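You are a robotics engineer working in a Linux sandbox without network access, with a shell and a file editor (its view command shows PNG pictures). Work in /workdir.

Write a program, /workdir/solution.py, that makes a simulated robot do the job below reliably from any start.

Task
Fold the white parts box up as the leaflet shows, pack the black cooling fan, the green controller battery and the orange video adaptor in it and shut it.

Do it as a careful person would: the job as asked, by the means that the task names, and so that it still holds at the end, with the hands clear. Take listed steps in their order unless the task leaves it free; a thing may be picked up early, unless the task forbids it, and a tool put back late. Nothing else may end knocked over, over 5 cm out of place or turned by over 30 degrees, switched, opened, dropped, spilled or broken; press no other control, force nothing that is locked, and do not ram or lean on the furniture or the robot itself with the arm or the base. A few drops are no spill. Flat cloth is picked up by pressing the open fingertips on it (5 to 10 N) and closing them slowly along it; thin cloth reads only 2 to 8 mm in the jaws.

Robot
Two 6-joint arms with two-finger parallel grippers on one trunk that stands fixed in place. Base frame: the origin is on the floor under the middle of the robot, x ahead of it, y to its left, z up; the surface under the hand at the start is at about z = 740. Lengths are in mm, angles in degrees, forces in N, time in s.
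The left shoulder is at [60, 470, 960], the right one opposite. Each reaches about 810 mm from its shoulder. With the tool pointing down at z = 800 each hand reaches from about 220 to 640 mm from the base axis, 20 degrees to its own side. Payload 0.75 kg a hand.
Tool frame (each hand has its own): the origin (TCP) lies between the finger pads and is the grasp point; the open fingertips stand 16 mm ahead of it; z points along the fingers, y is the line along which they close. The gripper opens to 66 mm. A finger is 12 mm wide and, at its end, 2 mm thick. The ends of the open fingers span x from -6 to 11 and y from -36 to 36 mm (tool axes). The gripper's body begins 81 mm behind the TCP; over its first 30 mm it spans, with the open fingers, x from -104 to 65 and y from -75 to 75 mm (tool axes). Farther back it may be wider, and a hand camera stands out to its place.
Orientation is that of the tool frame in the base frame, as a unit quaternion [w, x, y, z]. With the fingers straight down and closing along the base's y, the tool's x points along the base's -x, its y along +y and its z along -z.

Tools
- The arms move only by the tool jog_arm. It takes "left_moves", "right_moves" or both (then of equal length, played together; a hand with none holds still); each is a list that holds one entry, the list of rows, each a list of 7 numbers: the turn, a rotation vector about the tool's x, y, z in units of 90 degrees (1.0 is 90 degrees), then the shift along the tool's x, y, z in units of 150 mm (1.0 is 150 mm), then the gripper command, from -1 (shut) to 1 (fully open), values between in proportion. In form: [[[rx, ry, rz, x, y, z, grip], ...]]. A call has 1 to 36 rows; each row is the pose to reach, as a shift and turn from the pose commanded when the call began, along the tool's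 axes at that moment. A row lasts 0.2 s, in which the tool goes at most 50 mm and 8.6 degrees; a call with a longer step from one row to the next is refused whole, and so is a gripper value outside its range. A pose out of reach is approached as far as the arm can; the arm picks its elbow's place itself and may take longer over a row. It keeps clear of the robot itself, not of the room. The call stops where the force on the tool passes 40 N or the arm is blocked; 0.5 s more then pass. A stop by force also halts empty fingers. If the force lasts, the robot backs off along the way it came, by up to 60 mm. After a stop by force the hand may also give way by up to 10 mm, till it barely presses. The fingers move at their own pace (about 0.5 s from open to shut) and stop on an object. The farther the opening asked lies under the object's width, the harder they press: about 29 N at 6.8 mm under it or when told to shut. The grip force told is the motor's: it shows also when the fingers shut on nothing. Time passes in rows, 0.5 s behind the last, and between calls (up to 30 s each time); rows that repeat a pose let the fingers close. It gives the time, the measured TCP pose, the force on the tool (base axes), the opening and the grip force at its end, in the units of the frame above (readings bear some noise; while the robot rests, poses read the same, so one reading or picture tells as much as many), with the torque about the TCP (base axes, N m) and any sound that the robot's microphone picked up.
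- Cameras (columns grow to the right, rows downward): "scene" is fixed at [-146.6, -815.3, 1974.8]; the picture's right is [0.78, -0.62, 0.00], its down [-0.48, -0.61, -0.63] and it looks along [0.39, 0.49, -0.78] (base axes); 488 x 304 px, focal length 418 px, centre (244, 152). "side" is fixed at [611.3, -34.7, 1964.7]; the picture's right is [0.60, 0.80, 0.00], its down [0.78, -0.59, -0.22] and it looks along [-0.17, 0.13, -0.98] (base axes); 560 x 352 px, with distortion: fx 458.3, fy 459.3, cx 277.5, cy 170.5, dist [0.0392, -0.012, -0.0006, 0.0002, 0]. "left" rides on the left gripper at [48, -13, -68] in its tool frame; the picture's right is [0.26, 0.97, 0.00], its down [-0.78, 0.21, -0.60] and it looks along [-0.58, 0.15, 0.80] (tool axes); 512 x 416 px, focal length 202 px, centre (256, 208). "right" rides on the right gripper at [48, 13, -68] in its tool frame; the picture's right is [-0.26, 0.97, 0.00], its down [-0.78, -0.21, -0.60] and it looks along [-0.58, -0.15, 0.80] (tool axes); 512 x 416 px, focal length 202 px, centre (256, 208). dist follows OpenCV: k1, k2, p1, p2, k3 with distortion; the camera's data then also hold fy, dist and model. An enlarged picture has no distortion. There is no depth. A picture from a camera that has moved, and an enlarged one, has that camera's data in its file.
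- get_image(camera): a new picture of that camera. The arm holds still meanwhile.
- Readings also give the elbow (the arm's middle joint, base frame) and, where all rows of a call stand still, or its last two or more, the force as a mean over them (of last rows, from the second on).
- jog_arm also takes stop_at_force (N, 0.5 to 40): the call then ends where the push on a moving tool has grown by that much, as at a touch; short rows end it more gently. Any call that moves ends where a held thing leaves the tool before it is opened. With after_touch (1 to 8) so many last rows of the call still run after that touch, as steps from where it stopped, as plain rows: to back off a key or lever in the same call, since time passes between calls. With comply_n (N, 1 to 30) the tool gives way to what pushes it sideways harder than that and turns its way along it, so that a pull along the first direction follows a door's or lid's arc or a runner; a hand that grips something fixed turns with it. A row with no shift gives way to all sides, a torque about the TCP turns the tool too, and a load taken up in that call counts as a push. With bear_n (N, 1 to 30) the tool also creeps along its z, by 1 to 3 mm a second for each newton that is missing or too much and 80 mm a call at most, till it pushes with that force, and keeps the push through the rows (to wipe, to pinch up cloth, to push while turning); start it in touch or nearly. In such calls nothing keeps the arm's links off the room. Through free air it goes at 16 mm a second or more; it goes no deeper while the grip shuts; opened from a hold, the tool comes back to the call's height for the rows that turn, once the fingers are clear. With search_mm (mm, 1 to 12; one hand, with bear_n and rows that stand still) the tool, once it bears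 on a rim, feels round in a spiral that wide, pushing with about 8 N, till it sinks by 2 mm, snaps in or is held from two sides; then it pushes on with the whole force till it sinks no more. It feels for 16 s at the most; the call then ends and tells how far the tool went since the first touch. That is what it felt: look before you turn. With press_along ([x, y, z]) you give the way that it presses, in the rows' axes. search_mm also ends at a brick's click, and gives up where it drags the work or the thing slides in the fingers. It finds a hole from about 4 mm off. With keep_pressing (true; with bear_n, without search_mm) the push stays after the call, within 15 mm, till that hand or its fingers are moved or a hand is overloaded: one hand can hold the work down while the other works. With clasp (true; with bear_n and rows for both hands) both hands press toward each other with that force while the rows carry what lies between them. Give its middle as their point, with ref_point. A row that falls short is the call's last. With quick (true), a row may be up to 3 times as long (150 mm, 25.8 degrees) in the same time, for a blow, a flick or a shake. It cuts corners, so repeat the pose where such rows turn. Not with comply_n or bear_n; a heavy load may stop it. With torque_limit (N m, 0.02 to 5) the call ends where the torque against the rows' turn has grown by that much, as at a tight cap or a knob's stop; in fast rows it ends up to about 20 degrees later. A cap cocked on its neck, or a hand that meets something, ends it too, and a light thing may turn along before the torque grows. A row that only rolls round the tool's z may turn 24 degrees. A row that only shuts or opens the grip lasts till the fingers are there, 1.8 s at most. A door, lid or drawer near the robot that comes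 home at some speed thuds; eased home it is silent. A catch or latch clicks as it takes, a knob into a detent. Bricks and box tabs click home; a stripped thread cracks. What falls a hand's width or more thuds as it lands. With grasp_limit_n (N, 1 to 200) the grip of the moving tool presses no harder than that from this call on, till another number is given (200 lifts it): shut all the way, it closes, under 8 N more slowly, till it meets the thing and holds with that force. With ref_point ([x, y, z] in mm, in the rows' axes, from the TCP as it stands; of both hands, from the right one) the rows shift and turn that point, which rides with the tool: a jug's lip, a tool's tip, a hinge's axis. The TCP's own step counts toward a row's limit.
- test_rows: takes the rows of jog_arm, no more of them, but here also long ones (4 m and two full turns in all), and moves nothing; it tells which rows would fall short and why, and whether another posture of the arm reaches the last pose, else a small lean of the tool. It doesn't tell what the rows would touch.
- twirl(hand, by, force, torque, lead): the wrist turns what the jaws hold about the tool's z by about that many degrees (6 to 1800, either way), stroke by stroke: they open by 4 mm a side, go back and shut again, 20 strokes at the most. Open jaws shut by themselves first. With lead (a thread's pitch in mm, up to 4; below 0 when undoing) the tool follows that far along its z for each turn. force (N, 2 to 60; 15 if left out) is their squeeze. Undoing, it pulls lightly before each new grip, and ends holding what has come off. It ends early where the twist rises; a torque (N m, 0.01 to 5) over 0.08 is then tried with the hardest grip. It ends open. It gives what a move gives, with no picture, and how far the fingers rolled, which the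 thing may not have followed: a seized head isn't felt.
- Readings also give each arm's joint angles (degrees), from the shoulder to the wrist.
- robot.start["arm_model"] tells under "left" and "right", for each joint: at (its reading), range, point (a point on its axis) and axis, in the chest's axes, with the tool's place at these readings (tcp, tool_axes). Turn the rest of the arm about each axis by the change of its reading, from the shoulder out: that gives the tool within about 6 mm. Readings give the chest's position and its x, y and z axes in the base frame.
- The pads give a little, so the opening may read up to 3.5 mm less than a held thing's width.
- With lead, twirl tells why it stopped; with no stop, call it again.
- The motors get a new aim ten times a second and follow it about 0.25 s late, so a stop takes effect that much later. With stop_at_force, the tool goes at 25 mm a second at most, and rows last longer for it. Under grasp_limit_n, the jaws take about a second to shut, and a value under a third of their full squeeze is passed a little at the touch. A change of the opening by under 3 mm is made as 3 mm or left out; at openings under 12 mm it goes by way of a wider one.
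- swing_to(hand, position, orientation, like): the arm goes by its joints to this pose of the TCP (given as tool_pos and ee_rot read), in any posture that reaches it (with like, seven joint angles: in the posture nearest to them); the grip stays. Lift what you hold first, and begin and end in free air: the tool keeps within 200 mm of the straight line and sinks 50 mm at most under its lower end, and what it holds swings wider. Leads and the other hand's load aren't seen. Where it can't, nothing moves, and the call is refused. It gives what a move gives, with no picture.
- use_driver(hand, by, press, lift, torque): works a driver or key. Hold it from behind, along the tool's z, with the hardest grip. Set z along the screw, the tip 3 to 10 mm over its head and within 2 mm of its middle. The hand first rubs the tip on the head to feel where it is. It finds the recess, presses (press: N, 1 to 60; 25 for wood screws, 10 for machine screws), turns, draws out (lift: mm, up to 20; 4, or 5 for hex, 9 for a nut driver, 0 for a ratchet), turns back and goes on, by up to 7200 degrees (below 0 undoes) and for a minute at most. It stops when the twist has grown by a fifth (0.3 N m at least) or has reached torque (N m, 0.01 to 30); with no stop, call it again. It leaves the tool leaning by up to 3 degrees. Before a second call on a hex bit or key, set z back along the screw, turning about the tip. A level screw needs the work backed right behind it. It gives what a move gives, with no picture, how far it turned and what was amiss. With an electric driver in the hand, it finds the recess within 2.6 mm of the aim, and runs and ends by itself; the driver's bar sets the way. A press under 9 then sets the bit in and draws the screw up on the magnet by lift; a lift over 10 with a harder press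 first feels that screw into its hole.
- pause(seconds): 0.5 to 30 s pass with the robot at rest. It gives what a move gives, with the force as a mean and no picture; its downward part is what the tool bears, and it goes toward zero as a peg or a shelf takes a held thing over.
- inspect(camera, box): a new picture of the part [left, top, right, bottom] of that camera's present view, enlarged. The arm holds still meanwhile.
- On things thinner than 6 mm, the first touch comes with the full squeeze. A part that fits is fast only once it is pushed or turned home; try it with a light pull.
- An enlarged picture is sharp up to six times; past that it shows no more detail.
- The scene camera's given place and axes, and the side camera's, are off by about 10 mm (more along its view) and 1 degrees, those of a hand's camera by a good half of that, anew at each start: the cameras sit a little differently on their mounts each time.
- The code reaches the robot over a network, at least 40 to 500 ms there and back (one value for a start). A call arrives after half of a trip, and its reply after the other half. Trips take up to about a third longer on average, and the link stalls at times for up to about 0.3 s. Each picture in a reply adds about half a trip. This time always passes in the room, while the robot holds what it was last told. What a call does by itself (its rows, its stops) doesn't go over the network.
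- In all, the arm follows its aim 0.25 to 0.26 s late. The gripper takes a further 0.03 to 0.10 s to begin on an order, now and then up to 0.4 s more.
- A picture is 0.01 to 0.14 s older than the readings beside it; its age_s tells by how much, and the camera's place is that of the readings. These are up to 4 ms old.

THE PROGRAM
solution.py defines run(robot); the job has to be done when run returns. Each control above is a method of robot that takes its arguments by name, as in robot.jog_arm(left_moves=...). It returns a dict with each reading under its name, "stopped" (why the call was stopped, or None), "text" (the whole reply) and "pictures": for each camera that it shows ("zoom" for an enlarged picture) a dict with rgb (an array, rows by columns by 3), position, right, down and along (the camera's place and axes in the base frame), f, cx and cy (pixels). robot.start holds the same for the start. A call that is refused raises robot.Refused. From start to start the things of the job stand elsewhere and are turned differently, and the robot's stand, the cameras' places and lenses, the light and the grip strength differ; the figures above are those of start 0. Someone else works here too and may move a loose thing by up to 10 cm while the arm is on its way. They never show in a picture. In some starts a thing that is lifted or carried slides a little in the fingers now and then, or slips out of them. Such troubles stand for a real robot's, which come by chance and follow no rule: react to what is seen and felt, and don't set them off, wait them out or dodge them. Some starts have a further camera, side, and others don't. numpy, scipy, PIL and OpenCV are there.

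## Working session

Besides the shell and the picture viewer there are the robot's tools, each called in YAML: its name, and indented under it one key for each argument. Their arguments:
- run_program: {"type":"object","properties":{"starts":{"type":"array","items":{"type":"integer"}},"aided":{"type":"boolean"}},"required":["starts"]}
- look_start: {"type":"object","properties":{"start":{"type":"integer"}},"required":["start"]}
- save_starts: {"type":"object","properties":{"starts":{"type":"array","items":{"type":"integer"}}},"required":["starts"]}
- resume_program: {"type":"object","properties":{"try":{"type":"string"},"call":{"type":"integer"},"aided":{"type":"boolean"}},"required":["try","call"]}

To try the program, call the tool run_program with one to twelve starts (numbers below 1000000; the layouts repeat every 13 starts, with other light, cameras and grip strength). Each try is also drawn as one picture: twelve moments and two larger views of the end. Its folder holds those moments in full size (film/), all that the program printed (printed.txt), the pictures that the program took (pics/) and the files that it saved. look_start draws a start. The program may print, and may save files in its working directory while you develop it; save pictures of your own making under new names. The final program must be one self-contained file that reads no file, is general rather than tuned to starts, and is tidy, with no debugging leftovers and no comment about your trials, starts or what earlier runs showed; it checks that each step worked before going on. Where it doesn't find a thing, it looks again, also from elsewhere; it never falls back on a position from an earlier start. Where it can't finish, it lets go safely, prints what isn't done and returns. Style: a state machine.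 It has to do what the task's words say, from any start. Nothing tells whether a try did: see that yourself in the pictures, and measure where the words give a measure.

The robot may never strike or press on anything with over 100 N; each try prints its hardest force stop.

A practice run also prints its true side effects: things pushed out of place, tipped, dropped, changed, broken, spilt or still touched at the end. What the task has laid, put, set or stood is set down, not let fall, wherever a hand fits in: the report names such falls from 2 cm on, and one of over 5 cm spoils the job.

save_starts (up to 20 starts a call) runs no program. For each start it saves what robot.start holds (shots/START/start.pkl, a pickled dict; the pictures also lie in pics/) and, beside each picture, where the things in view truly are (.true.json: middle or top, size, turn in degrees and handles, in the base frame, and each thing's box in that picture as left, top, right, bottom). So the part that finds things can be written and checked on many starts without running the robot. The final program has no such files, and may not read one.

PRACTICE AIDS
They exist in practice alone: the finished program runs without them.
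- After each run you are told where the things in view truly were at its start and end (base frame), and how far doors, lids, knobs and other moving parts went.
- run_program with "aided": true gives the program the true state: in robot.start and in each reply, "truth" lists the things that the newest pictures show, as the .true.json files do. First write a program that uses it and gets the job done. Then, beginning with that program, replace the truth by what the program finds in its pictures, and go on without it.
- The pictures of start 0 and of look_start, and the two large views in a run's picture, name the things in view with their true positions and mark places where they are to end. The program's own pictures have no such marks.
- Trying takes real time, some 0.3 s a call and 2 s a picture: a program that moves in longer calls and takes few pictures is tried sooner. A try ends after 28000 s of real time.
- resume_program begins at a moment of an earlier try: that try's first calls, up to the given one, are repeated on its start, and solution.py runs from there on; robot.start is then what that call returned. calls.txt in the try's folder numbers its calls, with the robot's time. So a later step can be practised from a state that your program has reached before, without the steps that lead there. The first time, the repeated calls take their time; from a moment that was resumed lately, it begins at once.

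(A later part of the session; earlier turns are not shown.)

```bash
cd /workdir; ls; ls src dev tmp runs | head -150; wc -l src/*
```

```text
__pycache__
cal
dev
pics
runs
shots
solution.py
src
start0
tmp
dev:
body.py
dry.py
e1.py
e10.py
e11.py
e12.py
e2.py
e3.py
e4.py
e5.py
e6.py
e7.py
e8.py
e9.py
f1.py
f2.py
f3.py
f4.py
f5.py
f6.py
f7.py
kin.py
lib.py
mk.sh
model.py

runs:
002_start0
003_start7
004_start1
005_start1
006_start1
007_start1
008_start1
009_start1
009_start6
010_start1
011_start1
012_start1
013_start1
014_start1
015_start1
016_start1
017_start1
018_start1
019_start1
020_start1
021_start1
022_start0
022_start1
022_start2
022_start3
022_start6
023_start1
024_start1
025_start0
025_start12
025_start2
025_start3
026_start0
026_start12
026_start3
027_start1
027_start2
028_start1
029_start1
030_start1
031_start1
032_start1
033_start1
034_start1
035_start1
035_start12
035_start3
035_start9
036_start1
037_start1
038_start1
039_start1
040_start1
041_start1
042_start1
043_start1
044_start1
045_start1
046_start1
047_start1
048_start1
049_start1

src:
a_geom.py
b_box.py
c_vision.py
d_arm.py
e_calib.py
f_stage.py
g_fold.py
h_ears.py
i_front.py
x_dev.py

tmp:
a.py
bd.py
c.py
cal.py
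chk.py
dry
e.py
ed.py
f0.png
f1.png
f10.png
f11.png
f2.png
f3.png
f4.png
f5.png
f6.png
f7.png
f8.png
f9.png
fing.py
fr.py
fr2.py
g_fold_old.py
geo.py
i_front_onearm.py
k.py
l.sh
last.sh
log.txt
m.png
m2.png
mont.py
off.py
ov.png
ov.py
pnp.py
rec.pkl
rect.py
rect0.png
survey.pkl
survey.py
t.py
t1.py
t2.py
t3.py
  144 src/a_geom.py
  132 src/b_box.py
  153 src/c_vision.py
  274 src/d_arm.py
  126 src/e_calib.py
   93 src/f_stage.py
  178 src/g_fold.py
   57 src/h_ears.py
   70 src/i_front.py
  115 src/x_dev.py
 1342 total
```

```bash
cd /workdir; cat src/a_geom.py src/b_box.py src/c_vision.py
```

```text
import copy
import re

import cv2
import numpy as np
from scipy.ndimage import map_coordinates
from scipy.optimize import least_squares
from scipy.spatial.transform import Rotation

# ---------------------------------------------------------------- geometry (mm, degrees, N)

X, Y, Z = np.eye(3)
TABLE = 740.0


def vec(*values):
    return np.array(values, float)


def unit(v):
    v = np.asarray(v, float)
    return v / np.linalg.norm(v, axis=-1, keepdims=True)


def sin(angle):
    return np.sin(np.radians(angle))


def cos(angle):
    return np.cos(np.radians(angle))


def wrap(angle, period=360.0):
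    return (angle + period / 2) % period - period / 2


def rot(axis, angle):
    x, y, z = unit(axis)
    k = np.array([[0, -z, y], [z, 0, -x], [-y, x, 0]])
    return np.eye(3) + sin(angle) * k + (1 - cos(angle)) * (k @ k)


def rotvec(R):
    return np.degrees(Rotation.from_matrix(R).as_rotvec())


def from_rotvec(v):
    return Rotation.from_rotvec(np.radians(v)).as_matrix()


def from_quat(q):
    return Rotation.from_quat([q[1], q[2], q[3], q[0]]).as_matrix()


def to_quat(R):
    return np.roll(Rotation.from_matrix(R).as_quat(), 1).tolist()


def orthonormal(M):
    u, _, vt = np.linalg.svd(M)
    return u @ vt


def frame(z, y):
    """The axes of a tool whose fingers point along z and close along y."""
    z = unit(z)
    y = unit(y - z * np.dot(y, z))
    return np.column_stack([np.cross(y, z), y, z])


class Failed(Exception):
    """A step did not work."""


class Chain:
    """Kinematics of one arm, from the robot's own model of it."""
    JOINTS = [0, 1, 3, 4, 5, 6]

    def __init__(self, model, chest):
        self.zero = np.array(model['at'], float)[self.JOINTS]
        self.range = np.array(model['range'], float)[self.JOINTS]
        self.points = np.array(model['point'])[self.JOINTS] + chest
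        self.axes = unit(np.array(model['axis'])[self.JOINTS])
        self.tcp = np.array(model['tcp']) + chest
        self.tool = orthonormal(np.array(model['tool_axes']).T)
        self.offsets, self.upright = np.zeros(6), self.links(np.zeros(6))

    def corrected(self, error):
        """The arm as it truly is. error: joint offsets, shift and turn of the base, shift and turn of the tool."""
        new, turn, shoulder = copy.copy(self), from_rotvec(error[9:12]), self.points[1]
        new.zero, new.offsets = self.zero - error[:6], error[:6]
        new.points = (self.points - shoulder) @ turn.T + shoulder + error[6:9]
        new.axes = self.axes @ turn.T
        new.tcp = turn @ (self.tcp + self.tool @ error[12:15] - shoulder) + shoulder + error[6:9]
        new.tool = turn @ self.tool @ from_rotvec(error[15:18])
        return new

    def links(self, q):
        """The tool's pose, and the place and axis of each joint."""
        R, t, points, axes = np.eye(3), np.zeros(3), [], []
        for point, axis, angle in zip(self.points, self.axes, q - self.zero):
            points.append(R @ point + t)
            axes.append(R @ axis)
            turn = rot(axis, angle)
            t, R = t + R @ (point - turn @ point), R @ turn
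        return R @ self.tcp + t, R @ self.tool, np.array(points), np.array(axes)

    def pose(self, q):
        return self.links(q)[:2]

    def solve(self, p, R, q):
        """The joint angles near q for a pose, and by how much they miss it."""
        q = np.array(q, float)
        for _ in range(40):
            here, axes_here, points, axes = self.links(q)
            miss = np.r_[p - here, 3 * rotvec(R @ axes_here.T)]
            if np.abs(miss).max() < 0.01:
                break
            J = np.vstack([np.radians(np.cross(axes, here - points).T), 3 * axes.T])
            step = np.linalg.solve(J.T @ J + 1e-3 * np.eye(6), J.T @ miss)
            q += step * min(1, 15 / np.abs(step).max())
        return q, np.abs(miss).max()

    def estimate(self, p, R):
        """Nearly the joint angles for each of many poses, with the elbow up (nan where it is too far)."""
        tcp, tool, joints, axes = self.upright
        upper = joints[2] - joints[1]
        a, b = np.linalg.norm(upper), np.linalg.norm(joints[4] - joints[2])
        wrist = p - np.linalg.norm(tcp - joints[4]) * R[..., 2] - joints[1]
        span = np.linalg.norm(wrist, axis=-1)
        heading, lean = np.arctan2(wrist[..., 1], wrist[..., 0]), np.arccos(wrist[..., 2] / span)
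        shoulder = lean - np.arccos(np.clip((a * a + span ** 2 - b * b) / (2 * a * span), -1, 1))
        shoulder -= np.arctan2(upper[0], upper[2])
        forearm = lean + np.arccos(np.clip((b * b + span ** 2 - a * a) / (2 * b * span), -1, 1))
        turn = Rotation.from_euler('ZY', np.c_[heading.ravel(), forearm.ravel()]).as_matrix()
        M = (turn.transpose(0, 2, 1) @ R.reshape(-1, 3, 3) @ tool.T).reshape(R.shape)
        q = np.stack([heading, shoulder, forearm - shoulder, np.arctan2(M[..., 1, 2], M[..., 0, 2]),
                      np.arccos(np.clip(M[..., 2, 2], -1, 1)), np.arctan2(M[..., 2, 1], -M[..., 2, 0])], -1)
        q = wrap(np.degrees(q) * np.sign(axes.sum(1)) - self.offsets)
        return np.where(span[..., None] < a + b, q, np.nan)

    def margin(self, q):
        return np.nan_to_num(np.minimum(q - self.range[:, 0], self.range[:, 1] - q).min(-1), nan=-90)


# ---------------------------------------------------------------- the box

CARD = 2.8


def mirrored(outline):
    return [(-u, v) for u, v in reversed(outline)]


def symmetric(outline):
    return outline + mirrored(outline)


SIDE = [(86.5, -73.2), (131, -73.2), (131, 73.2), (86.5, 73.2)]
FRONT_EAR = [(89, -73.2), (89, -131.3), (119, -131.3), (129, -113), (129, -73.2)]
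BACK_EAR = [(129, 73.2), (129, 106.5), (118, 125.6), (89, 125.6), (89, 73.2)]
WING = [(81.7, 129), (91, 133.5), (100, 142), (110, 155), (118.8, 169), (118.8, 244), (81.7, 257.3)]
SLOT = [(29.7, -72.5), (29.7, -67.5), (66.5, -67.5), (66.5, -72.5)]

# The flat blank in the floor's axes (u across, v toward the lid).
# name: the panel it hangs on, the middle of the crease, the way from there onto it, the outline
PANELS = {
    'floor': (None, (0, 0), (0, 1), symmetric([(86.5, -76.6), (86.5, 76.6)])),
    'side+': ('floor', (86.5, 0), (1, 0), SIDE),
    'side-': ('floor', (-86.5, 0), (-1, 0), mirrored(SIDE)),
    'front ear+': ('side+', (109, -73.2), (0, -1), FRONT_EAR),
    'front ear-': ('side-', (-109, -73.2), (0, -1), mirrored(FRONT_EAR)),
    'back ear+': ('side+', (109, 73.2), (0, 1), BACK_EAR),
    'back ear-': ('side-', (-109, 73.2), (0, 1), mirrored(BACK_EAR)),
    'front': ('floor', (0, -76.6), (0, -1), symmetric([(86.5, -121.7), (86.5, -76.6)])),
    'top': ('front', (0, -121.7), (0, -1), symmetric([(83.5, -128.4), (83.5, -121.7)])),
    'inner': ('top', (0, -128.4), (0, -1),
              symmetric([(31, -171), (31.5, -174), (64, -174), (64.5, -171), (80.4, -171), (83.5, -128.4)])),
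    'back': ('floor', (0, 76.6), (0, 1), symmetric([(86, 76.6), (86, 121.7)])),
    'lid': ('back', (0, 121.7), (0, 1), symmetric([(81.7, 121.7), (81.7, 264.8)])),
    'wing+': ('lid', (81.7, 203), (1, 0), WING),
    'wing-': ('lid', (-81.7, 203), (-1, 0), mirrored(WING)),
    'flap': ('lid', (0, 264.8), (0, 1), symmetric([(77, 264.8), (65.5, 301.3)])),
}


def ancestry(name):
    return [name] + ancestry(PANELS[name][0]) if name else []


def outline_samples(name, step=4.0):
    """Points along a panel's outline: place, outward normal, and whether the card is cut there."""
    shapes = [np.float32(panel[3]) for panel in PANELS.values()]
    _, crease, way, outline = PANELS[name]
    rows = []
    for loop in [outline] + ([SLOT, mirrored(SLOT)] if name == 'floor' else []):
        for a, b in zip(np.array(loop, float), np.roll(loop, -1, axis=0)):
            normal, count = unit(b - a)[::-1] * (1, -1), int(np.linalg.norm(b - a) // step)
            for point in a + (b - a) * (np.arange(count)[:, None] + 0.5) / count:
                beyond = tuple(map(float, point + normal / 2))
                cut = loop is not outline or not any(cv2.pointPolygonTest(s, beyond, False) > 0 for s in shapes)
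                if cut or abs(np.dot(point - crease, way)) < 0.1:
                    rows.append([*point, CARD / 2, *normal, 0, cut])
    rows = np.array(rows)
    return rows[:, :3], rows[:, 3:6], rows[:, 6] > 0


SAMPLES = {name: outline_samples(name) for name in PANELS}


class Box:
    """Where the box lies and how far each crease is folded."""

    def __init__(self, x, y, yaw):
        self.middle, self.yaw = vec(x, y, TABLE), yaw
        self.angle = {name: 0.0 for name in PANELS}

    @property
    def axes(self):
        return rot(Z, self.yaw)

    def at(self, u, v, height=0.0):
        return self.middle + self.axes @ (u, v, height)

    def local(self, point):
        return (point - self.middle) @ self.axes

    def placed(self, x, y, yaw):
        new = Box(x, y, yaw)
        new.angle = dict(self.angle)
        return new

    def frames(self):
        """For each panel, the turn and shift that take its flat coordinates into the room."""
        frames = {'floor': (self.axes, self.middle)}
        for name, (parent, crease, way, _) in list(PANELS.items())[1:]:
            turn, pivot = rot(np.cross((*way, 0), Z), self.angle[name]), vec(*crease, CARD / 2)
            R, t = frames[parent]
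            frames[name] = R @ turn, R @ (pivot - turn @ pivot) + t
        return frames

    def spheres(self):
        """The box's outlines as spheres, to keep clear of."""
        points = np.vstack([SAMPLES[name][0][::4] @ R.T + t for name, (R, t) in self.frames().items()])
        return np.c_[points, np.full(len(points), 6.0)]

    def hides(self, eye, points):
        """Which of the points the card hides from the eye."""
        hidden = np.zeros(len(points), bool)
        for name, (R, t) in self.frames().items():
            start, ends = (eye - t) @ R - Z * CARD / 2, (points - t) @ R - Z * CARD / 2
            behind = ends[:, 2] * np.sign(start[2]) < -0.6 * CARD
            hits = start[:2] + (ends[behind] - start)[:, :2] * (start[2] / (start[2] - ends[behind, 2:]))
            hull = cv2.convexHull(np.float32(PANELS[name][3]))[:, 0]
            normals = unit(np.roll(hull, -1, axis=0) - hull)[:, ::-1] * (1, -1)
            hidden[behind] |= (hits @ normals.T - (hull * normals).sum(1)).max(1) < 1.5
        return hidden

    def edges(self, eye):
        """The edges that show from the eye: points, tangents, the way to the darker side, whether that way is
        certain, and the panel of each."""
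        parts = []
        for name, (R, t) in self.frames().items():
            points, normals, cut = SAMPLES[name]
            points, normals = points @ R.T + t, normals @ R.T
            face = R[:, 2] * np.sign(R[:, 2] @ (eye - points[0]))
            rim_shows = cut & (((eye - points) * normals).sum(1) > 0)
            on_table = cut & (points[:, 2] < TABLE + 2 * CARD) & (abs(face[2]) > 0.98)
            darker = np.where(rim_shows[:, None], normals - face, normals)
            keep = cut | (abs(self.angle[name]) > 35)
            columns = points + face * CARD / 2, np.cross(face, normals), darker, rim_shows | on_table
            parts.append([column[keep] for column in (*columns, np.full(len(cut), name, object))])
        columns = [np.concatenate(column) for column in zip(*parts)]
        shown = ~self.hides(eye, columns[0])
        return [column[shown] for column in columns]


# ---------------------------------------------------------------- vision

class View:
    """A picture, with the place and the axes (right, down, along) of its camera."""

    def __init__(self, picture, place=None, axes=None):
        self.rgb, self.focal = picture['rgb'], picture['f']
        self.centre = vec(picture['cx'], picture['cy']) - 0.5
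        told = np.column_stack([picture['right'], picture['down'], picture['along']])
        self.place = np.array(picture['position'], float) if place is None else place
        self.axes = orthonormal(told) if axes is None else axes
        grey = cv2.GaussianBlur(self.rgb.astype(np.float32).mean(2), (0, 0), 0.7)
        self.grey = grey / np.percentile(grey, 88)
        dark = cv2.morphologyEx(np.uint8(self.grey < 0.38), cv2.MORPH_OPEN, np.ones((7, 7), np.uint8))
        self.usable = cv2.erode(1 - dark, np.ones((7, 7), np.uint8), borderValue=0)

    def project(self, points):
        seen = (points - self.place) @ self.axes
        return seen[..., :2] / np.maximum(seen[..., 2:], 1.0) * self.focal + self.centre

    def ray_to(self, pixels, height):
        """Where the rays through these pixels reach that height."""
        rays = np.concatenate([(pixels - self.centre) / self.focal, np.ones_like(pixels[..., :1])], -1) @ self.axes.T
        return self.place + rays * (height - self.place[2]) / np.minimum(rays[..., 2:], -1e-3)

    def sample(self, image, pixels, order=1):
        return map_coordinates(image, [pixels[..., 1], pixels[..., 0]], order=order)

    def normals(self, points, tangents, darker):
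        """The edges' pixels, and their normals in the picture, toward the darker side."""
        pixels = self.project(points)
        normals = unit(self.project(points + tangents * 0.3) - pixels + 1e-9)[:, ::-1] * (1, -1)
        side = ((self.project(points + darker * 0.3) - pixels) * normals).sum(1)
        return pixels, normals * np.where(side < 0, -1, 1)[:, None]

    def steps(self, pixels, normals, certain, reach, masked=True, least=0.02):
        """How far along its normal the picture's edge lies from each pixel (nan if there is none)."""
        offsets = np.arange(-reach - 0.75, reach + 0.76, 0.25)
        line = pixels[:, None] + normals[:, None] * offsets[:, None]
        grey = self.sample(self.grey, line)
        drop = grey[:, :-4] - grey[:, 4:]
        drop = np.where(certain[:, None], drop, np.abs(drop))
        if masked:
            drop *= self.sample(self.usable, line[:, 2:-2], 0)
        before, here, after = drop[:, :-2], drop[:, 1:-1], drop[:, 2:]
        peaks = (here >= before) & (here > after) & (here > least)
        score = peaks * np.minimum(here, 4 * least) * np.exp(-(offsets[3:-3] / reach) ** 2)
        best = score.argmax(1)
        return np.where(score.max(1) > 0, offsets[3:-3][best], np.nan)

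    def leverage(self, points, normals):
        """By how many pixels along its normal each point moves for a millimetre in the room."""
        seen = (points - self.place) @ self.axes
        depth = np.maximum(seen[:, 2:], 1.0)
        return np.c_[normals, -(normals * seen[:, :2] / depth).sum(1)] * self.focal / depth @ self.axes.T

    def move(self, shift, turn):
        self.place, self.axes = self.place + shift, from_rotvec(turn) @ self.axes


def twist_columns(points, leverage, pivot):
    """Pixels moved for a shift (mm) and for a turn about the pivot (degrees)."""
    return np.c_[leverage, np.radians(np.cross(points - pivot, leverage))]


def robust_step(J, offsets, reach, prior, moved):
    """One Gauss-Newton step that ignores stray edges and keeps the total near zero by the prior's information."""
    found = ~np.isnan(offsets)
    J, offsets, step = J[found], offsets[found], np.zeros(len(moved))
    noise = max(0.7, reach / 3)
    for _ in range(4):
        weight = 1 / (noise ** 2 + (offsets - J @ step) ** 2) ** 2 * noise ** 2
        information = J.T @ (J * weight[:, None])
        step = np.linalg.solve(information + prior, J.T @ (weight * offsets) - prior @ moved)
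    return step, information


def search_box(view, box, shift, turn, step, count=1):
    """The best places for the box within that shift and turn of where it is thought to be."""
    scale = view.focal / np.linalg.norm(box.middle - view.place)
    slope = np.dstack([cv2.Sobel(view.grey, cv2.CV_32F, *d, scale=1 / 8) for d in ((1, 0), (0, 1))])
    slope *= view.usable[..., None] / (np.linalg.norm(slope, axis=2, keepdims=True) + 0.03)
    slope = np.pad(cv2.GaussianBlur(slope, (0, 0), max(1.0, 0.6 * step * scale)), ((1, 1), (1, 1), (0, 0)))
    steps, turns = np.arange(-(shift // step), shift // step + 1) * step, step / 3
    shifts = np.stack(np.meshgrid(steps, steps, [0.0]), -1).reshape(-1, 3)
    found = []
    for yaw in box.yaw + np.arange(-(turn // turns), turn // turns + 1) * turns:
        points, tangents, darker, certain, _ = box.placed(*box.middle[:2], yaw).edges(view.place)
        use = np.flatnonzero(certain)[::1 + int(step // 4)]
        normals = view.normals(points[use], tangents[use], darker[use])[1]
        pixels = np.clip(view.project(points[use] + shifts[:, None]) + 1.5, 0, vec(*slope.shape[1::-1]) - 1)
        score = -np.einsum('spk,pk->s', slope[pixels[..., 1].astype(int), pixels[..., 0].astype(int)], normals)
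        found.append((score.max(), *(box.middle + shifts[score.argmax()])[:2], yaw))
    return [box.placed(*place) for _, *place in sorted(found, reverse=True)[:count]]


def measure_edges(view, box, reach):
    """The box's edges in the picture: points, leverage, distance to the true edge, and panels."""
    points, tangents, darker, certain, names = box.edges(view.place)
    pixels, normals = view.normals(points, tangents, darker)
    use = view.sample(view.usable, pixels, 0) > 0
    offsets = view.steps(pixels[use], normals[use], certain[use], reach)
    return points[use], view.leverage(points[use], normals[use]), offsets, names[use]


def fit_camera(view, box, reaches):
    """Moves the view's camera till the box fits its picture. Gives the number of edge points that fit,
    their share, and the information that they hold."""
    prior, moved = np.diag(1 / vec(40, 40, 40, 8, 8, 8) ** 2), np.zeros(6)
    for reach in reaches:
        points, leverage, offsets, _ = measure_edges(view, box, reach)
        step, information = robust_step(-twist_columns(points, leverage, view.place), offsets, reach, prior, moved)
        view.move(step[:3], step[3:])
        moved += step
    fitting = np.sum(np.abs(offsets) < 0.8)
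    return fitting, fitting / max(len(offsets), 1), information


def finger_outline(opening):
    """The outline of the fingertips as the hand's camera sees it, in the tool's axes."""
    rows = []
    for side in (-1, 1):
        inside = vec(0, side * (opening / 2 + 2), 6)
        for start, way, lengths in (((7.0, 0.3, 16), (0.213, 0.414, -1), np.arange(2, 30, 1.5)),
                                    ((-3.2, 0, 16), (-0.324, 0.081, -1), np.arange(2, 30, 1.5)),
                                    ((-3.2, 0, 16), (1, 0, 0), np.linspace(1.5, 8.7, 6))):
            for length in lengths:
                point = (np.add(start, np.multiply(way, length)) + Y * opening / 2) * (1, side, 1)
                rows.append([*point, *np.multiply(way, (1, side, 1)), *(inside - point)])
    return np.hsplit(np.array(rows), 3)


def fit_mount(shots, place, axes):
    """Where a hand's camera sits on the tool, from pictures of the fingers, and the share of their outline that
    fits. shots: (picture, opening)."""
    prior, fits = np.diag(1 / vec(9, 6, 9, 0.4, 0.4, 0.4) ** 2), []
    for depth in (0, -12, 12):
        views = [(View(picture, place + depth * axes[:, 2], axes), finger_outline(w)) for picture, w in shots]
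        moved = np.r_[depth * axes[:, 2], 0, 0, 0]
        for reach in (16, 16, 12, 8, 5, 3, 2, 2):
            rows, offsets = [], []
            for view, (points, tangents, darker) in views:
                pixels, normals = view.normals(points, tangents, darker)
                offsets.append(view.steps(pixels, normals, np.ones(len(points), bool), reach, False, 0.1))
                rows.append(-twist_columns(points, view.leverage(points, normals), view.place))
            step = robust_step(np.vstack(rows), np.concatenate(offsets), reach, prior, moved)[0]
            moved += step
            for view, _ in views:
                view.move(step[:3], step[3:])
        fits.append((view.place, view.axes, np.mean(np.abs(np.concatenate(offsets)) < 0.8)))
    return max(fits, key=lambda fit: fit[2])
```

```bash
cd /workdir; cat src/d_arm.py src/e_calib.py
```

```text
# ---------------------------------------------------------------- the arms

TIP = vec(2, 0, 16)                                 # between the fingertips, in the tool's axes
OPEN = 66.0
STIFFNESS = vec(65, 265, 255, 85, 150, 30)          # of each joint, N m per radian
SAG = vec(0, 0.137, 0.11, 0.6, 0.3, 0)              # degrees per N m of the arm's weight
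FRICTION = vec(0.09, 0.29, 0.24, 0.18, 0.22, 0.2)   # degrees, without load
STAND_FRONT, STAND_TOP, BASE_RADIUS = 185.0, 835.0, 125.0
TABLE_END = 475.0


def hand_spheres(side, opening):
    """The hand as spheres (x, y, z, radius) in the tool's axes: the fingers first."""
    spheres = [(x, k * (opening / 2 + y), z, r) for k in (-1, 1)
               for x, y, z, r in ((2, 1, 12, 4), (2, 4, 2, 6), (1, 8, -12, 9), (0, 14, -30, 13), (-3, 21, -55, 19))]
    spheres += [(x, y, -103, 22) for x in (-12, 8) for y in (-55, -28, 0, 28, 55)]
    spheres += [(-50, 0, -120, 20), (-80, 0, -108, 28), (53, -13 * side, -75, 16), (35, -8 * side, -98, 10),
                (0, 0, -140, 30), (0, 0, -175, 30)]
    return np.array(spheres, float)


def gap(a, b):
    return (np.linalg.norm(a[:, None, :3] - b[:, :3], axis=2) - a[:, None, 3] - b[:, 3]).min()


class Arm:
    """One arm: what it reads, where it truly is, and what it has been told."""

    def __init__(self, name, start):
        self.name, self.side = name, 1 if name == 'left' else -1
        self.chain = self.true = Chain(start['arm_model'][name], np.array(start['chest position']))
        self.read(start)
        view = View(start['pictures'][name])
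        self.mount = (view.place - self.reading[0]) @ self.reading[1], self.reading[1].T @ view.axes
        self.sightings, self.error = [], np.zeros(18)
        self.grip, self.heading, self.trim = float(np.clip(self.opening, 0, OPEN)), np.zeros(6), np.zeros(6)
        self.stay()

    def read(self, reply):
        self.reading = np.array(reply[self.name + '_tool_pos']), from_quat(reply[self.name + '_ee_rot'])
        self.q = self.chain.solve(*self.reading, np.array(reply[self.name + '_joint angles'])[Chain.JOINTS])[0]
        self.force = np.array(reply[self.name + '_force'])
        self.opening, self.squeeze = reply[self.name + '_opening'], reply[self.name + '_grasp_force']

    def stay(self):
        """Takes the measured pose as the commanded one."""
        self.command, self.goal_q, self.push = self.reading, self.q.copy(), np.zeros(3)

    def at(self, point=TIP):
        p, R = self.true.pose(self.q)
        return p + R @ point

    @property
    def axes(self):
        return self.true.pose(self.q)[1]

    def goal(self, point=TIP):
        p, R = self.true.pose(self.goal_q)
        return p + R @ point

    @property
    def goal_axes(self):
        return self.true.pose(self.goal_q)[1]

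    def camera(self, q, chain=None):
        p, R = (chain or self.true).pose(q)
        return p + R @ self.mount[0], R @ self.mount[1]

    def spheres(self, q, opening=OPEN):
        p, R, joints, _ = self.true.links(q)
        hand = hand_spheres(self.side, opening)
        links = [(*(joints[a] + (joints[b] - joints[a]) * t), r)
                 for a, b, r in ((1, 2, 38), (2, 4, 33)) for t in np.linspace(0.2, 1, 8)]
        return np.vstack([np.c_[hand[:, :3] @ R.T + p, hand[:, 3]], links])

    def posture(self, tip, R):
        """The joint angles that reach this pose with room to spare, or None."""
        q = self.true.estimate(tip - R @ TIP, R)
        if self.true.margin(q) > 0:
            q, miss = self.true.solve(tip - R @ TIP, R, q)
            if miss < 0.1 and self.true.margin(q) > 1.5 and q[4] > 5:
                return q
        return None

    def give(self, q):
        """By how many degrees each joint gives for a newton at the fingertips, along each axis of the room."""
        p, R, joints, axes = self.true.links(q)
        return np.degrees(np.cross(axes, p + R @ TIP - joints) / 1000 / STIFFNESS[:, None])

    def aim(self, q, push):
        """The joint command that brings the soft arm to q and makes it push with that force."""
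        self.heading = np.clip(self.heading + (q - self.goal_q) / 0.08, -1, 1)
        self.goal_q, self.push = q, push
        p, R, joints, axes = self.true.links(q)

        def levers(point):
            return np.cross(axes, point - joints) / 1000

        weight = 9.81 * (0.69 * levers(joints[2])[:, 2] * (np.arange(6) < 2)
                         + 0.58 * levers(joints[4])[:, 2] * (np.arange(6) < 4) + 0.8 * levers(p - 110 * R[:, 2])[:, 2])
        give = self.give(q)
        load = SAG * weight + give @ push
        rub = (FRICTION + 0.5 * np.abs(load)) * self.heading
        if np.any(push):
            wrench = np.c_[give, np.degrees(axes / STIFFNESS[:, None]) * 0.1]
            felt = np.linalg.solve(wrench.T @ wrench + 1e-5 * np.eye(6), wrench.T @ rub)[:3]
            rub -= give @ unit(push) * (felt @ unit(push)) * min(1.0, np.linalg.norm(push) / 25) ** 4
        return q + load + rub + self.trim


class Path:
    """Rows of a fifth of a second for one arm, from its present goal on."""

    def __init__(self, arm):
        self.arm, self.rows = arm, []
        self.q, self.grip, self.push = arm.goal_q, arm.grip, arm.push

    def to(self, place=None, axes=None, grip=None, push=None, point=TIP, speed=120, turn=30, rows=1):
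        """Takes that point of the tool straight to the place, while the tool turns to the axes."""
        p, R = self.arm.true.pose(self.q)
        start, first_grip, first_push = p + R @ point, self.grip, self.push
        shift = np.zeros(3) if place is None else place - start
        spin = np.zeros(3) if axes is None else rotvec(R.T @ axes)
        self.grip = first_grip if grip is None else float(np.clip(grip, 0, OPEN))
        self.push = first_push if push is None else np.asarray(push, float)
        count = max(rows, int(np.ceil(max(np.linalg.norm(shift) / speed, np.linalg.norm(spin) / turn,
                                          np.linalg.norm(self.push - first_push) / 40) * 5 - 1e-3)))
        for share in np.arange(1, count + 1) / count:
            now = R @ from_rotvec(spin * share)
            self.q, miss = self.arm.true.solve(start + shift * share - now @ point, now, self.q)
            if miss > 1 or self.arm.true.margin(self.q) < 0.5:
                raise Failed(f'the {self.arm.name} arm cannot reach {np.round(start + shift * share)} {self.q} {miss}')
            self.rows.append((self.q, first_grip + (self.grip - first_grip) * share,
                              first_push + (self.push - first_push) * share))
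        return self

    def swing(self, goal):
        """Goes to these joint angles, all joints together."""
        shares = np.linspace(0, 1, 41)
        poses = [self.arm.true.pose(self.q + (goal - self.q) * share) for share in shares]
        steps = [max(np.linalg.norm(p1 - p0) / 40, np.linalg.norm(rotvec(R0.T @ R1)) / 7.8, np.abs(goal - self.q).max() / 560)
                 for (p0, R0), (p1, R1) in zip(poses, poses[1:])]
        lengths = np.r_[0, np.cumsum(steps)]
        for share in np.interp(np.linspace(0, lengths[-1], int(lengths[-1]) + 2)[1:], lengths, shares):
            self.rows.append((self.q + (goal - self.q) * share, self.grip, self.push))
        self.q = self.rows[-1][0]
        return self

    def by(self, shift, **options):
        p, R = self.arm.true.pose(self.q)
        return self.to(p + R @ TIP + shift, **options)

    def wait(self, seconds):
        return self.to(rows=int(round(seconds * 5)))


class Rig:
    """Both arms and the cameras."""

    def __init__(self, robot):
        self.robot, self.box = robot, None
        self.left, self.right = self.arms = Arm('left', robot.start), Arm('right', robot.start)

    def other(self, arm):
        return self.right if arm is self.left else self.left

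    def call(self, tool, **arguments):
        try:
            reply = getattr(self.robot, tool)(**arguments)
        except self.robot.Refused as refusal:
            raise Failed(f'{tool} was refused: {refusal}')
        if 'left_tool_pos' in reply:
            for arm in self.arms:
                arm.read(reply)
        return reply

    def play(self, path, **options):
        """Plays the path. What shifts between the jaws as the card folds is no reason to stop."""
        arm, waiting = path.arm, list(path.rows)
        while waiting:
            (p0, R0), rows = arm.command, []
            for q, arm.grip, push in waiting[:36]:
                p, R = arm.chain.pose(arm.aim(q, push))
                spin = rotvec(arm.command[1].T @ R)
                R = arm.command[1] @ from_rotvec(spin * min(1, 8.5 / (np.linalg.norm(spin) + 1e-9)))
                p = arm.command[0] + (p - arm.command[0]) * min(1, 49 / (np.linalg.norm(p - arm.command[0]) + 1e-9))
                arm.command = p, R
                rows.append([*(rotvec(R0.T @ R) / 90).tolist(), *((p - p0) @ R0 / 150).tolist(), arm.grip / 33 - 1])
            reply = self.call('jog_arm', **{arm.name + '_moves': [rows]}, **options)
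            shifted = re.search(r'in row (\d+).*held thing left', reply['stopped'] or '')
            if reply['stopped']:
                self.left.command, self.right.command = self.left.reading, self.right.reading
                self.go(self.other(arm))
            if not shifted and (reply['stopped'] or 'out of reach' in reply['text']):
                self.halt(arm, known=bool(reply['stopped']))
                raise Failed(reply['stopped'] or 'a pose was out of reach')
            waiting = waiting[max(1, int(shifted[1]) - 1) if shifted else 36:]

    def halt(self, arm, known):
        """Takes up the arm's goal anew where a call has left it."""
        arm.stay()
        if not known:
            self.call('swing_to', hand=arm.name, position=arm.command[0].tolist(), orientation=to_quat(arm.command[1]),
                      like=np.insert(arm.q, 2, 0).tolist())

    def go(self, arm, place=None, axes=None, **options):
        self.play(Path(arm).to(place, axes, **options))

    def settle(self, arm):
        """Takes out what is left between the goal and the reading."""
        for _ in range(2):
            if np.linalg.norm(arm.goal() - arm.at()) < 0.7 and np.abs(arm.goal_q - arm.q).max() < 0.2:
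                break
            arm.trim = np.clip(arm.trim + arm.goal_q - arm.q, -0.8, 0.8)
            self.go(arm)

    def pause(self, seconds):
        self.call('pause', seconds=seconds)

    def picture(self, camera):
        return self.call('get_image', camera=camera)['pictures'][camera]

    def view(self, arm):
        picture = self.picture(arm.name)
        return View(picture, *arm.camera(arm.q))

    def room_gap(self, arm, centres, radii):
        """How far these spheres keep from the stand, the arm's own base and the leaflet."""
        x, y, z = np.moveaxis(centres, -1, 0)
        shoulder = arm.true.points[1]
        gaps = (np.hypot(np.maximum(x - STAND_FRONT, 0), np.maximum(z - STAND_TOP, 0)),
                np.hypot(x - shoulder[0], y - shoulder[1]) - BASE_RADIUS, self.far_limit + 0.35 * (z - TABLE) - x)
        return (np.min(gaps, axis=0) - radii).min(-1)

    def clearance(self, arm, q, things=None):
        """How far the arm keeps from the room, the things on the table and the other arm."""
        spheres, other = arm.spheres(q, arm.grip), self.other(arm)
        hand = spheres[:-16]
        gaps = [(hand[:, 2] - hand[:, 3]).min() - TABLE - 18, self.room_gap(arm, hand[:, :3], hand[:, 3]),
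                gap(spheres, other.spheres(other.goal_q, other.grip)) - 15]
        return min(gaps + ([] if things is None else [gap(hand, things)]))

    far_limit = 620.0

    def travel(self, arm, q):
        """Goes through free air to these joint angles, by way of higher poses where the direct way is not clear."""
        things = None if self.box is None else self.box.spheres()
        need = min(15, self.clearance(arm, arm.goal_q, things) - 2, self.clearance(arm, q, things) - 2)

        def raised(start, lift):
            p, R = arm.true.pose(start)
            toward = unit((arm.true.points[1] - p) * (1, 1, 0)) if p[0] > 400 else np.zeros(3)
            return arm.true.solve(p + lift * (Z + toward / 3), R, start)[0]

        for up, down in ((0, 0), (70, 0), (0, 70), (70, 70), (150, 70), (70, 150), (150, 150), (230, 230)):
            route = [arm.goal_q] + [raised(arm.goal_q, up)] * bool(up) + [raised(q, down)] * bool(down) + [q]
            if all(arm.true.margin(b) > 1 and self.clearance(arm, a + (b - a) * share, things) >= need
                   for a, b in zip(route, route[1:]) for share in np.linspace(0, 1, 2 + int(np.abs(b - a).max() / 5))):
                path, arm.trim = Path(arm), np.zeros(6)
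                for stop in route[1:]:
                    path.swing(stop)
                return self.play(path)
        raise Failed(f'the {arm.name} arm has no clear way')

    def reach(self, arm, tip, axes):
        q = arm.posture(tip, axes)
        if q is None:
            raise Failed(f'the {arm.name} arm cannot reach {np.round(tip)}')
        self.travel(arm, q)

    def park(self, arm):
        self.reach(arm, vec(320, 520 * arm.side, TABLE + 270), frame(-Z, Y))


# ---------------------------------------------------------------- calibration on the flat blank

ERROR_SPREAD = np.r_[np.full(6, 4.0), np.full(3, 6.0), np.full(3, 0.7), np.full(3, 1.5), np.full(3, 0.4)]
VIEWS_PER_ARM = 10


def find_blank(rig):
    """The flat blank as the scene camera shows it, and that camera's picture."""
    picture = rig.picture('scene')
    view = View(picture)
    box = search_box(view, search_box(view, Box(440, 120, 0), 360, 180, 15)[0], 15, 6, 4)[0]
    count, share, _ = fit_camera(view, box, (3, 2, 2))
    if count < 250 or share < 0.75:
        raise Failed('the flat box does not show in the scene camera')
    return box, picture


def calibrate_mount(rig, arm):
    """Learns the camera's place on the hand; tells whether the fingers showed clearly enough for it."""
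    shots = []
    for grip in (OPEN / 2, OPEN):
        rig.play(Path(arm).to(grip=grip).wait(0.6))
        shots.append((rig.picture(arm.name), arm.opening))
    place, axes, share = fit_mount(shots, *arm.mount)
    if share > 0.75:
        arm.mount = place, axes
    return share > 0.75


def survey_postures(rig, arm, usable, random):
    """Postures, as unlike each other as may be, from which the hand's camera sees much of the blank."""
    view, box, found = copy.copy(usable), rig.box, []
    points = box.edges(box.at(0, 0, 1000))[0]
    for _ in range(4000):
        axes = frame(vec(*random.uniform(-0.9, 0.9, 2), -1), rot(Z, random.uniform(0, 360)) @ X)
        along = axes @ arm.mount[1][:, 2]
        if along[2] > -0.6:
            continue
        view.axes = axes @ arm.mount[1]
        view.place = box.at(*random.uniform(-170, 170, 2) + (0, 65)) + along / along[2] * random.uniform(170, 320)
        seen = np.mean(view.sample(view.usable, view.project(points), 0))
        tool = view.place - axes @ arm.mount[0]
        if seen < 0.55 or np.linalg.norm(tool - 175 * axes[:, 2] - arm.true.points[1]) > 600:
            continue
        q = arm.posture(tool + axes @ TIP, axes)
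        if q is not None and q[4] > 12 and abs(q[3]) < 100 and arm.true.margin(q) > 6 and rig.clearance(arm, q) > 45:
            backdrop = view.ray_to(view.project(finger_outline(OPEN)[0] @ axes.T + tool), TABLE)
            found.append((seen - along[2] + np.mean((backdrop[:, 0] > 260) & (backdrop[:, 1] < TABLE_END)), q))
        if len(found) >= 70:
            break
    chosen = [max(found, key=lambda entry: entry[0])[1]] if found else []
    while len(chosen) < min(len(found), VIEWS_PER_ARM + 4):
        chosen.append(max((q for _, q in found), key=lambda q: min(
            np.linalg.norm((q - other) * (1, 1.5, 1, 0.7, 1, 0.3)) for other in chosen)))
    return chosen


def sight_blank(view, box, roughly):
    """The camera's pose in the blank's axes and its weight in the fit, or None if the blank is not recognised."""
    fits = []
    for guess in search_box(view, box, *((110, 14, 10, 4) if roughly else (30, 4, 6, 2))):
        trial = copy.copy(view)
        trial.place, trial.axes = box.at(*guess.local(view.place)), box.axes @ guess.axes.T @ view.axes
        fits.append((*fit_camera(trial, box, (12, 12, 9, 7, 5, 3, 2, 2)), trial))
    count, share, information, view = max(fits, key=lambda fit: fit[0])
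    if count < 120 or share < 0.75:
        return None
    turn = np.kron(np.eye(2), box.axes)
    spread = np.linalg.inv(turn.T @ information @ turn + 1e-6 * np.eye(6)) + np.diag(vec(.3, .3, .3, .08, .08, .08) ** 2)
    return box.local(view.place), box.axes.T @ view.axes, np.linalg.cholesky(np.linalg.inv(spread)).T


def fit_arms(rig, rough):
    """Finds both arms' errors and the blank's place from all sightings; gives each sighting's misfit."""
    def misfits(x):
        box, rows = Box(*x[:3]), []
        for arm, error in zip(rig.arms, x[3:].reshape(2, -1)):
            chain = arm.chain.corrected(error)
            for q, place, axes, weight in arm.sightings:
                here, axes_here = arm.camera(q, chain)
                rows.append(weight @ np.r_[box.local(here) - place, rotvec(box.axes.T @ axes_here @ axes.T)])
        return np.array(rows)

    expected = np.r_[rough.middle[:2], rough.yaw, np.zeros(36)]
    spread = np.r_[30, 30, 2, ERROR_SPREAD, ERROR_SPREAD]

    def residuals(x):
        rows = misfits(x)
        return np.r_[(rows / (1 + (rows ** 2).mean(1, keepdims=True) / 9) ** 0.25).ravel(), (x - expected) / spread]

    start = np.r_[rig.box.middle[:2], rig.box.yaw, rig.left.error, rig.right.error]
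    x = least_squares(residuals, start, x_scale=spread, method='lm', max_nfev=240, ftol=1e-3).x
    rig.box = Box(*x[:3])
    for arm, error in zip(rig.arms, x[3:].reshape(2, -1)):
        arm.error, arm.true = error, arm.chain.corrected(error)
    return np.sqrt((misfits(x) ** 2).mean(1))


def calibrate(rig):
    """Learns where the hands truly are, by looking at the flat blank from many sides."""
    for arm in reversed(rig.arms):
        rig.park(arm)
    rough, scene = find_blank(rig)
    rig.box, random = rough, np.random.default_rng(0)
    for arm in reversed(rig.arms):
        arm.sightings, mounted = [], False
        for q in survey_postures(rig, arm, rig.view(arm), random):
            rig.travel(arm, q)
            mounted = mounted or calibrate_mount(rig, arm)
            sighting = sight_blank(rig.view(arm), rig.box, len(arm.sightings) < 4)
            if sighting:
                arm.sightings.append((arm.q, *sighting))
                if len(arm.sightings) in (1, 2, 4, 6):
                    fit_arms(rig, rough)
            if len(arm.sightings) == VIEWS_PER_ARM:
                break
        if len(arm.sightings) < 6 or not mounted:
            raise Failed(f'the {arm.name} camera has too few views of the box')
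        if arm is rig.right:
            rig.park(arm)
    misfit = fit_arms(rig, rough)
    rig.note('misfit', misfit, rig.left.error, rig.right.error)
    if np.median(misfit) > 2.5:
        raise Failed('the views of the box do not agree')
```

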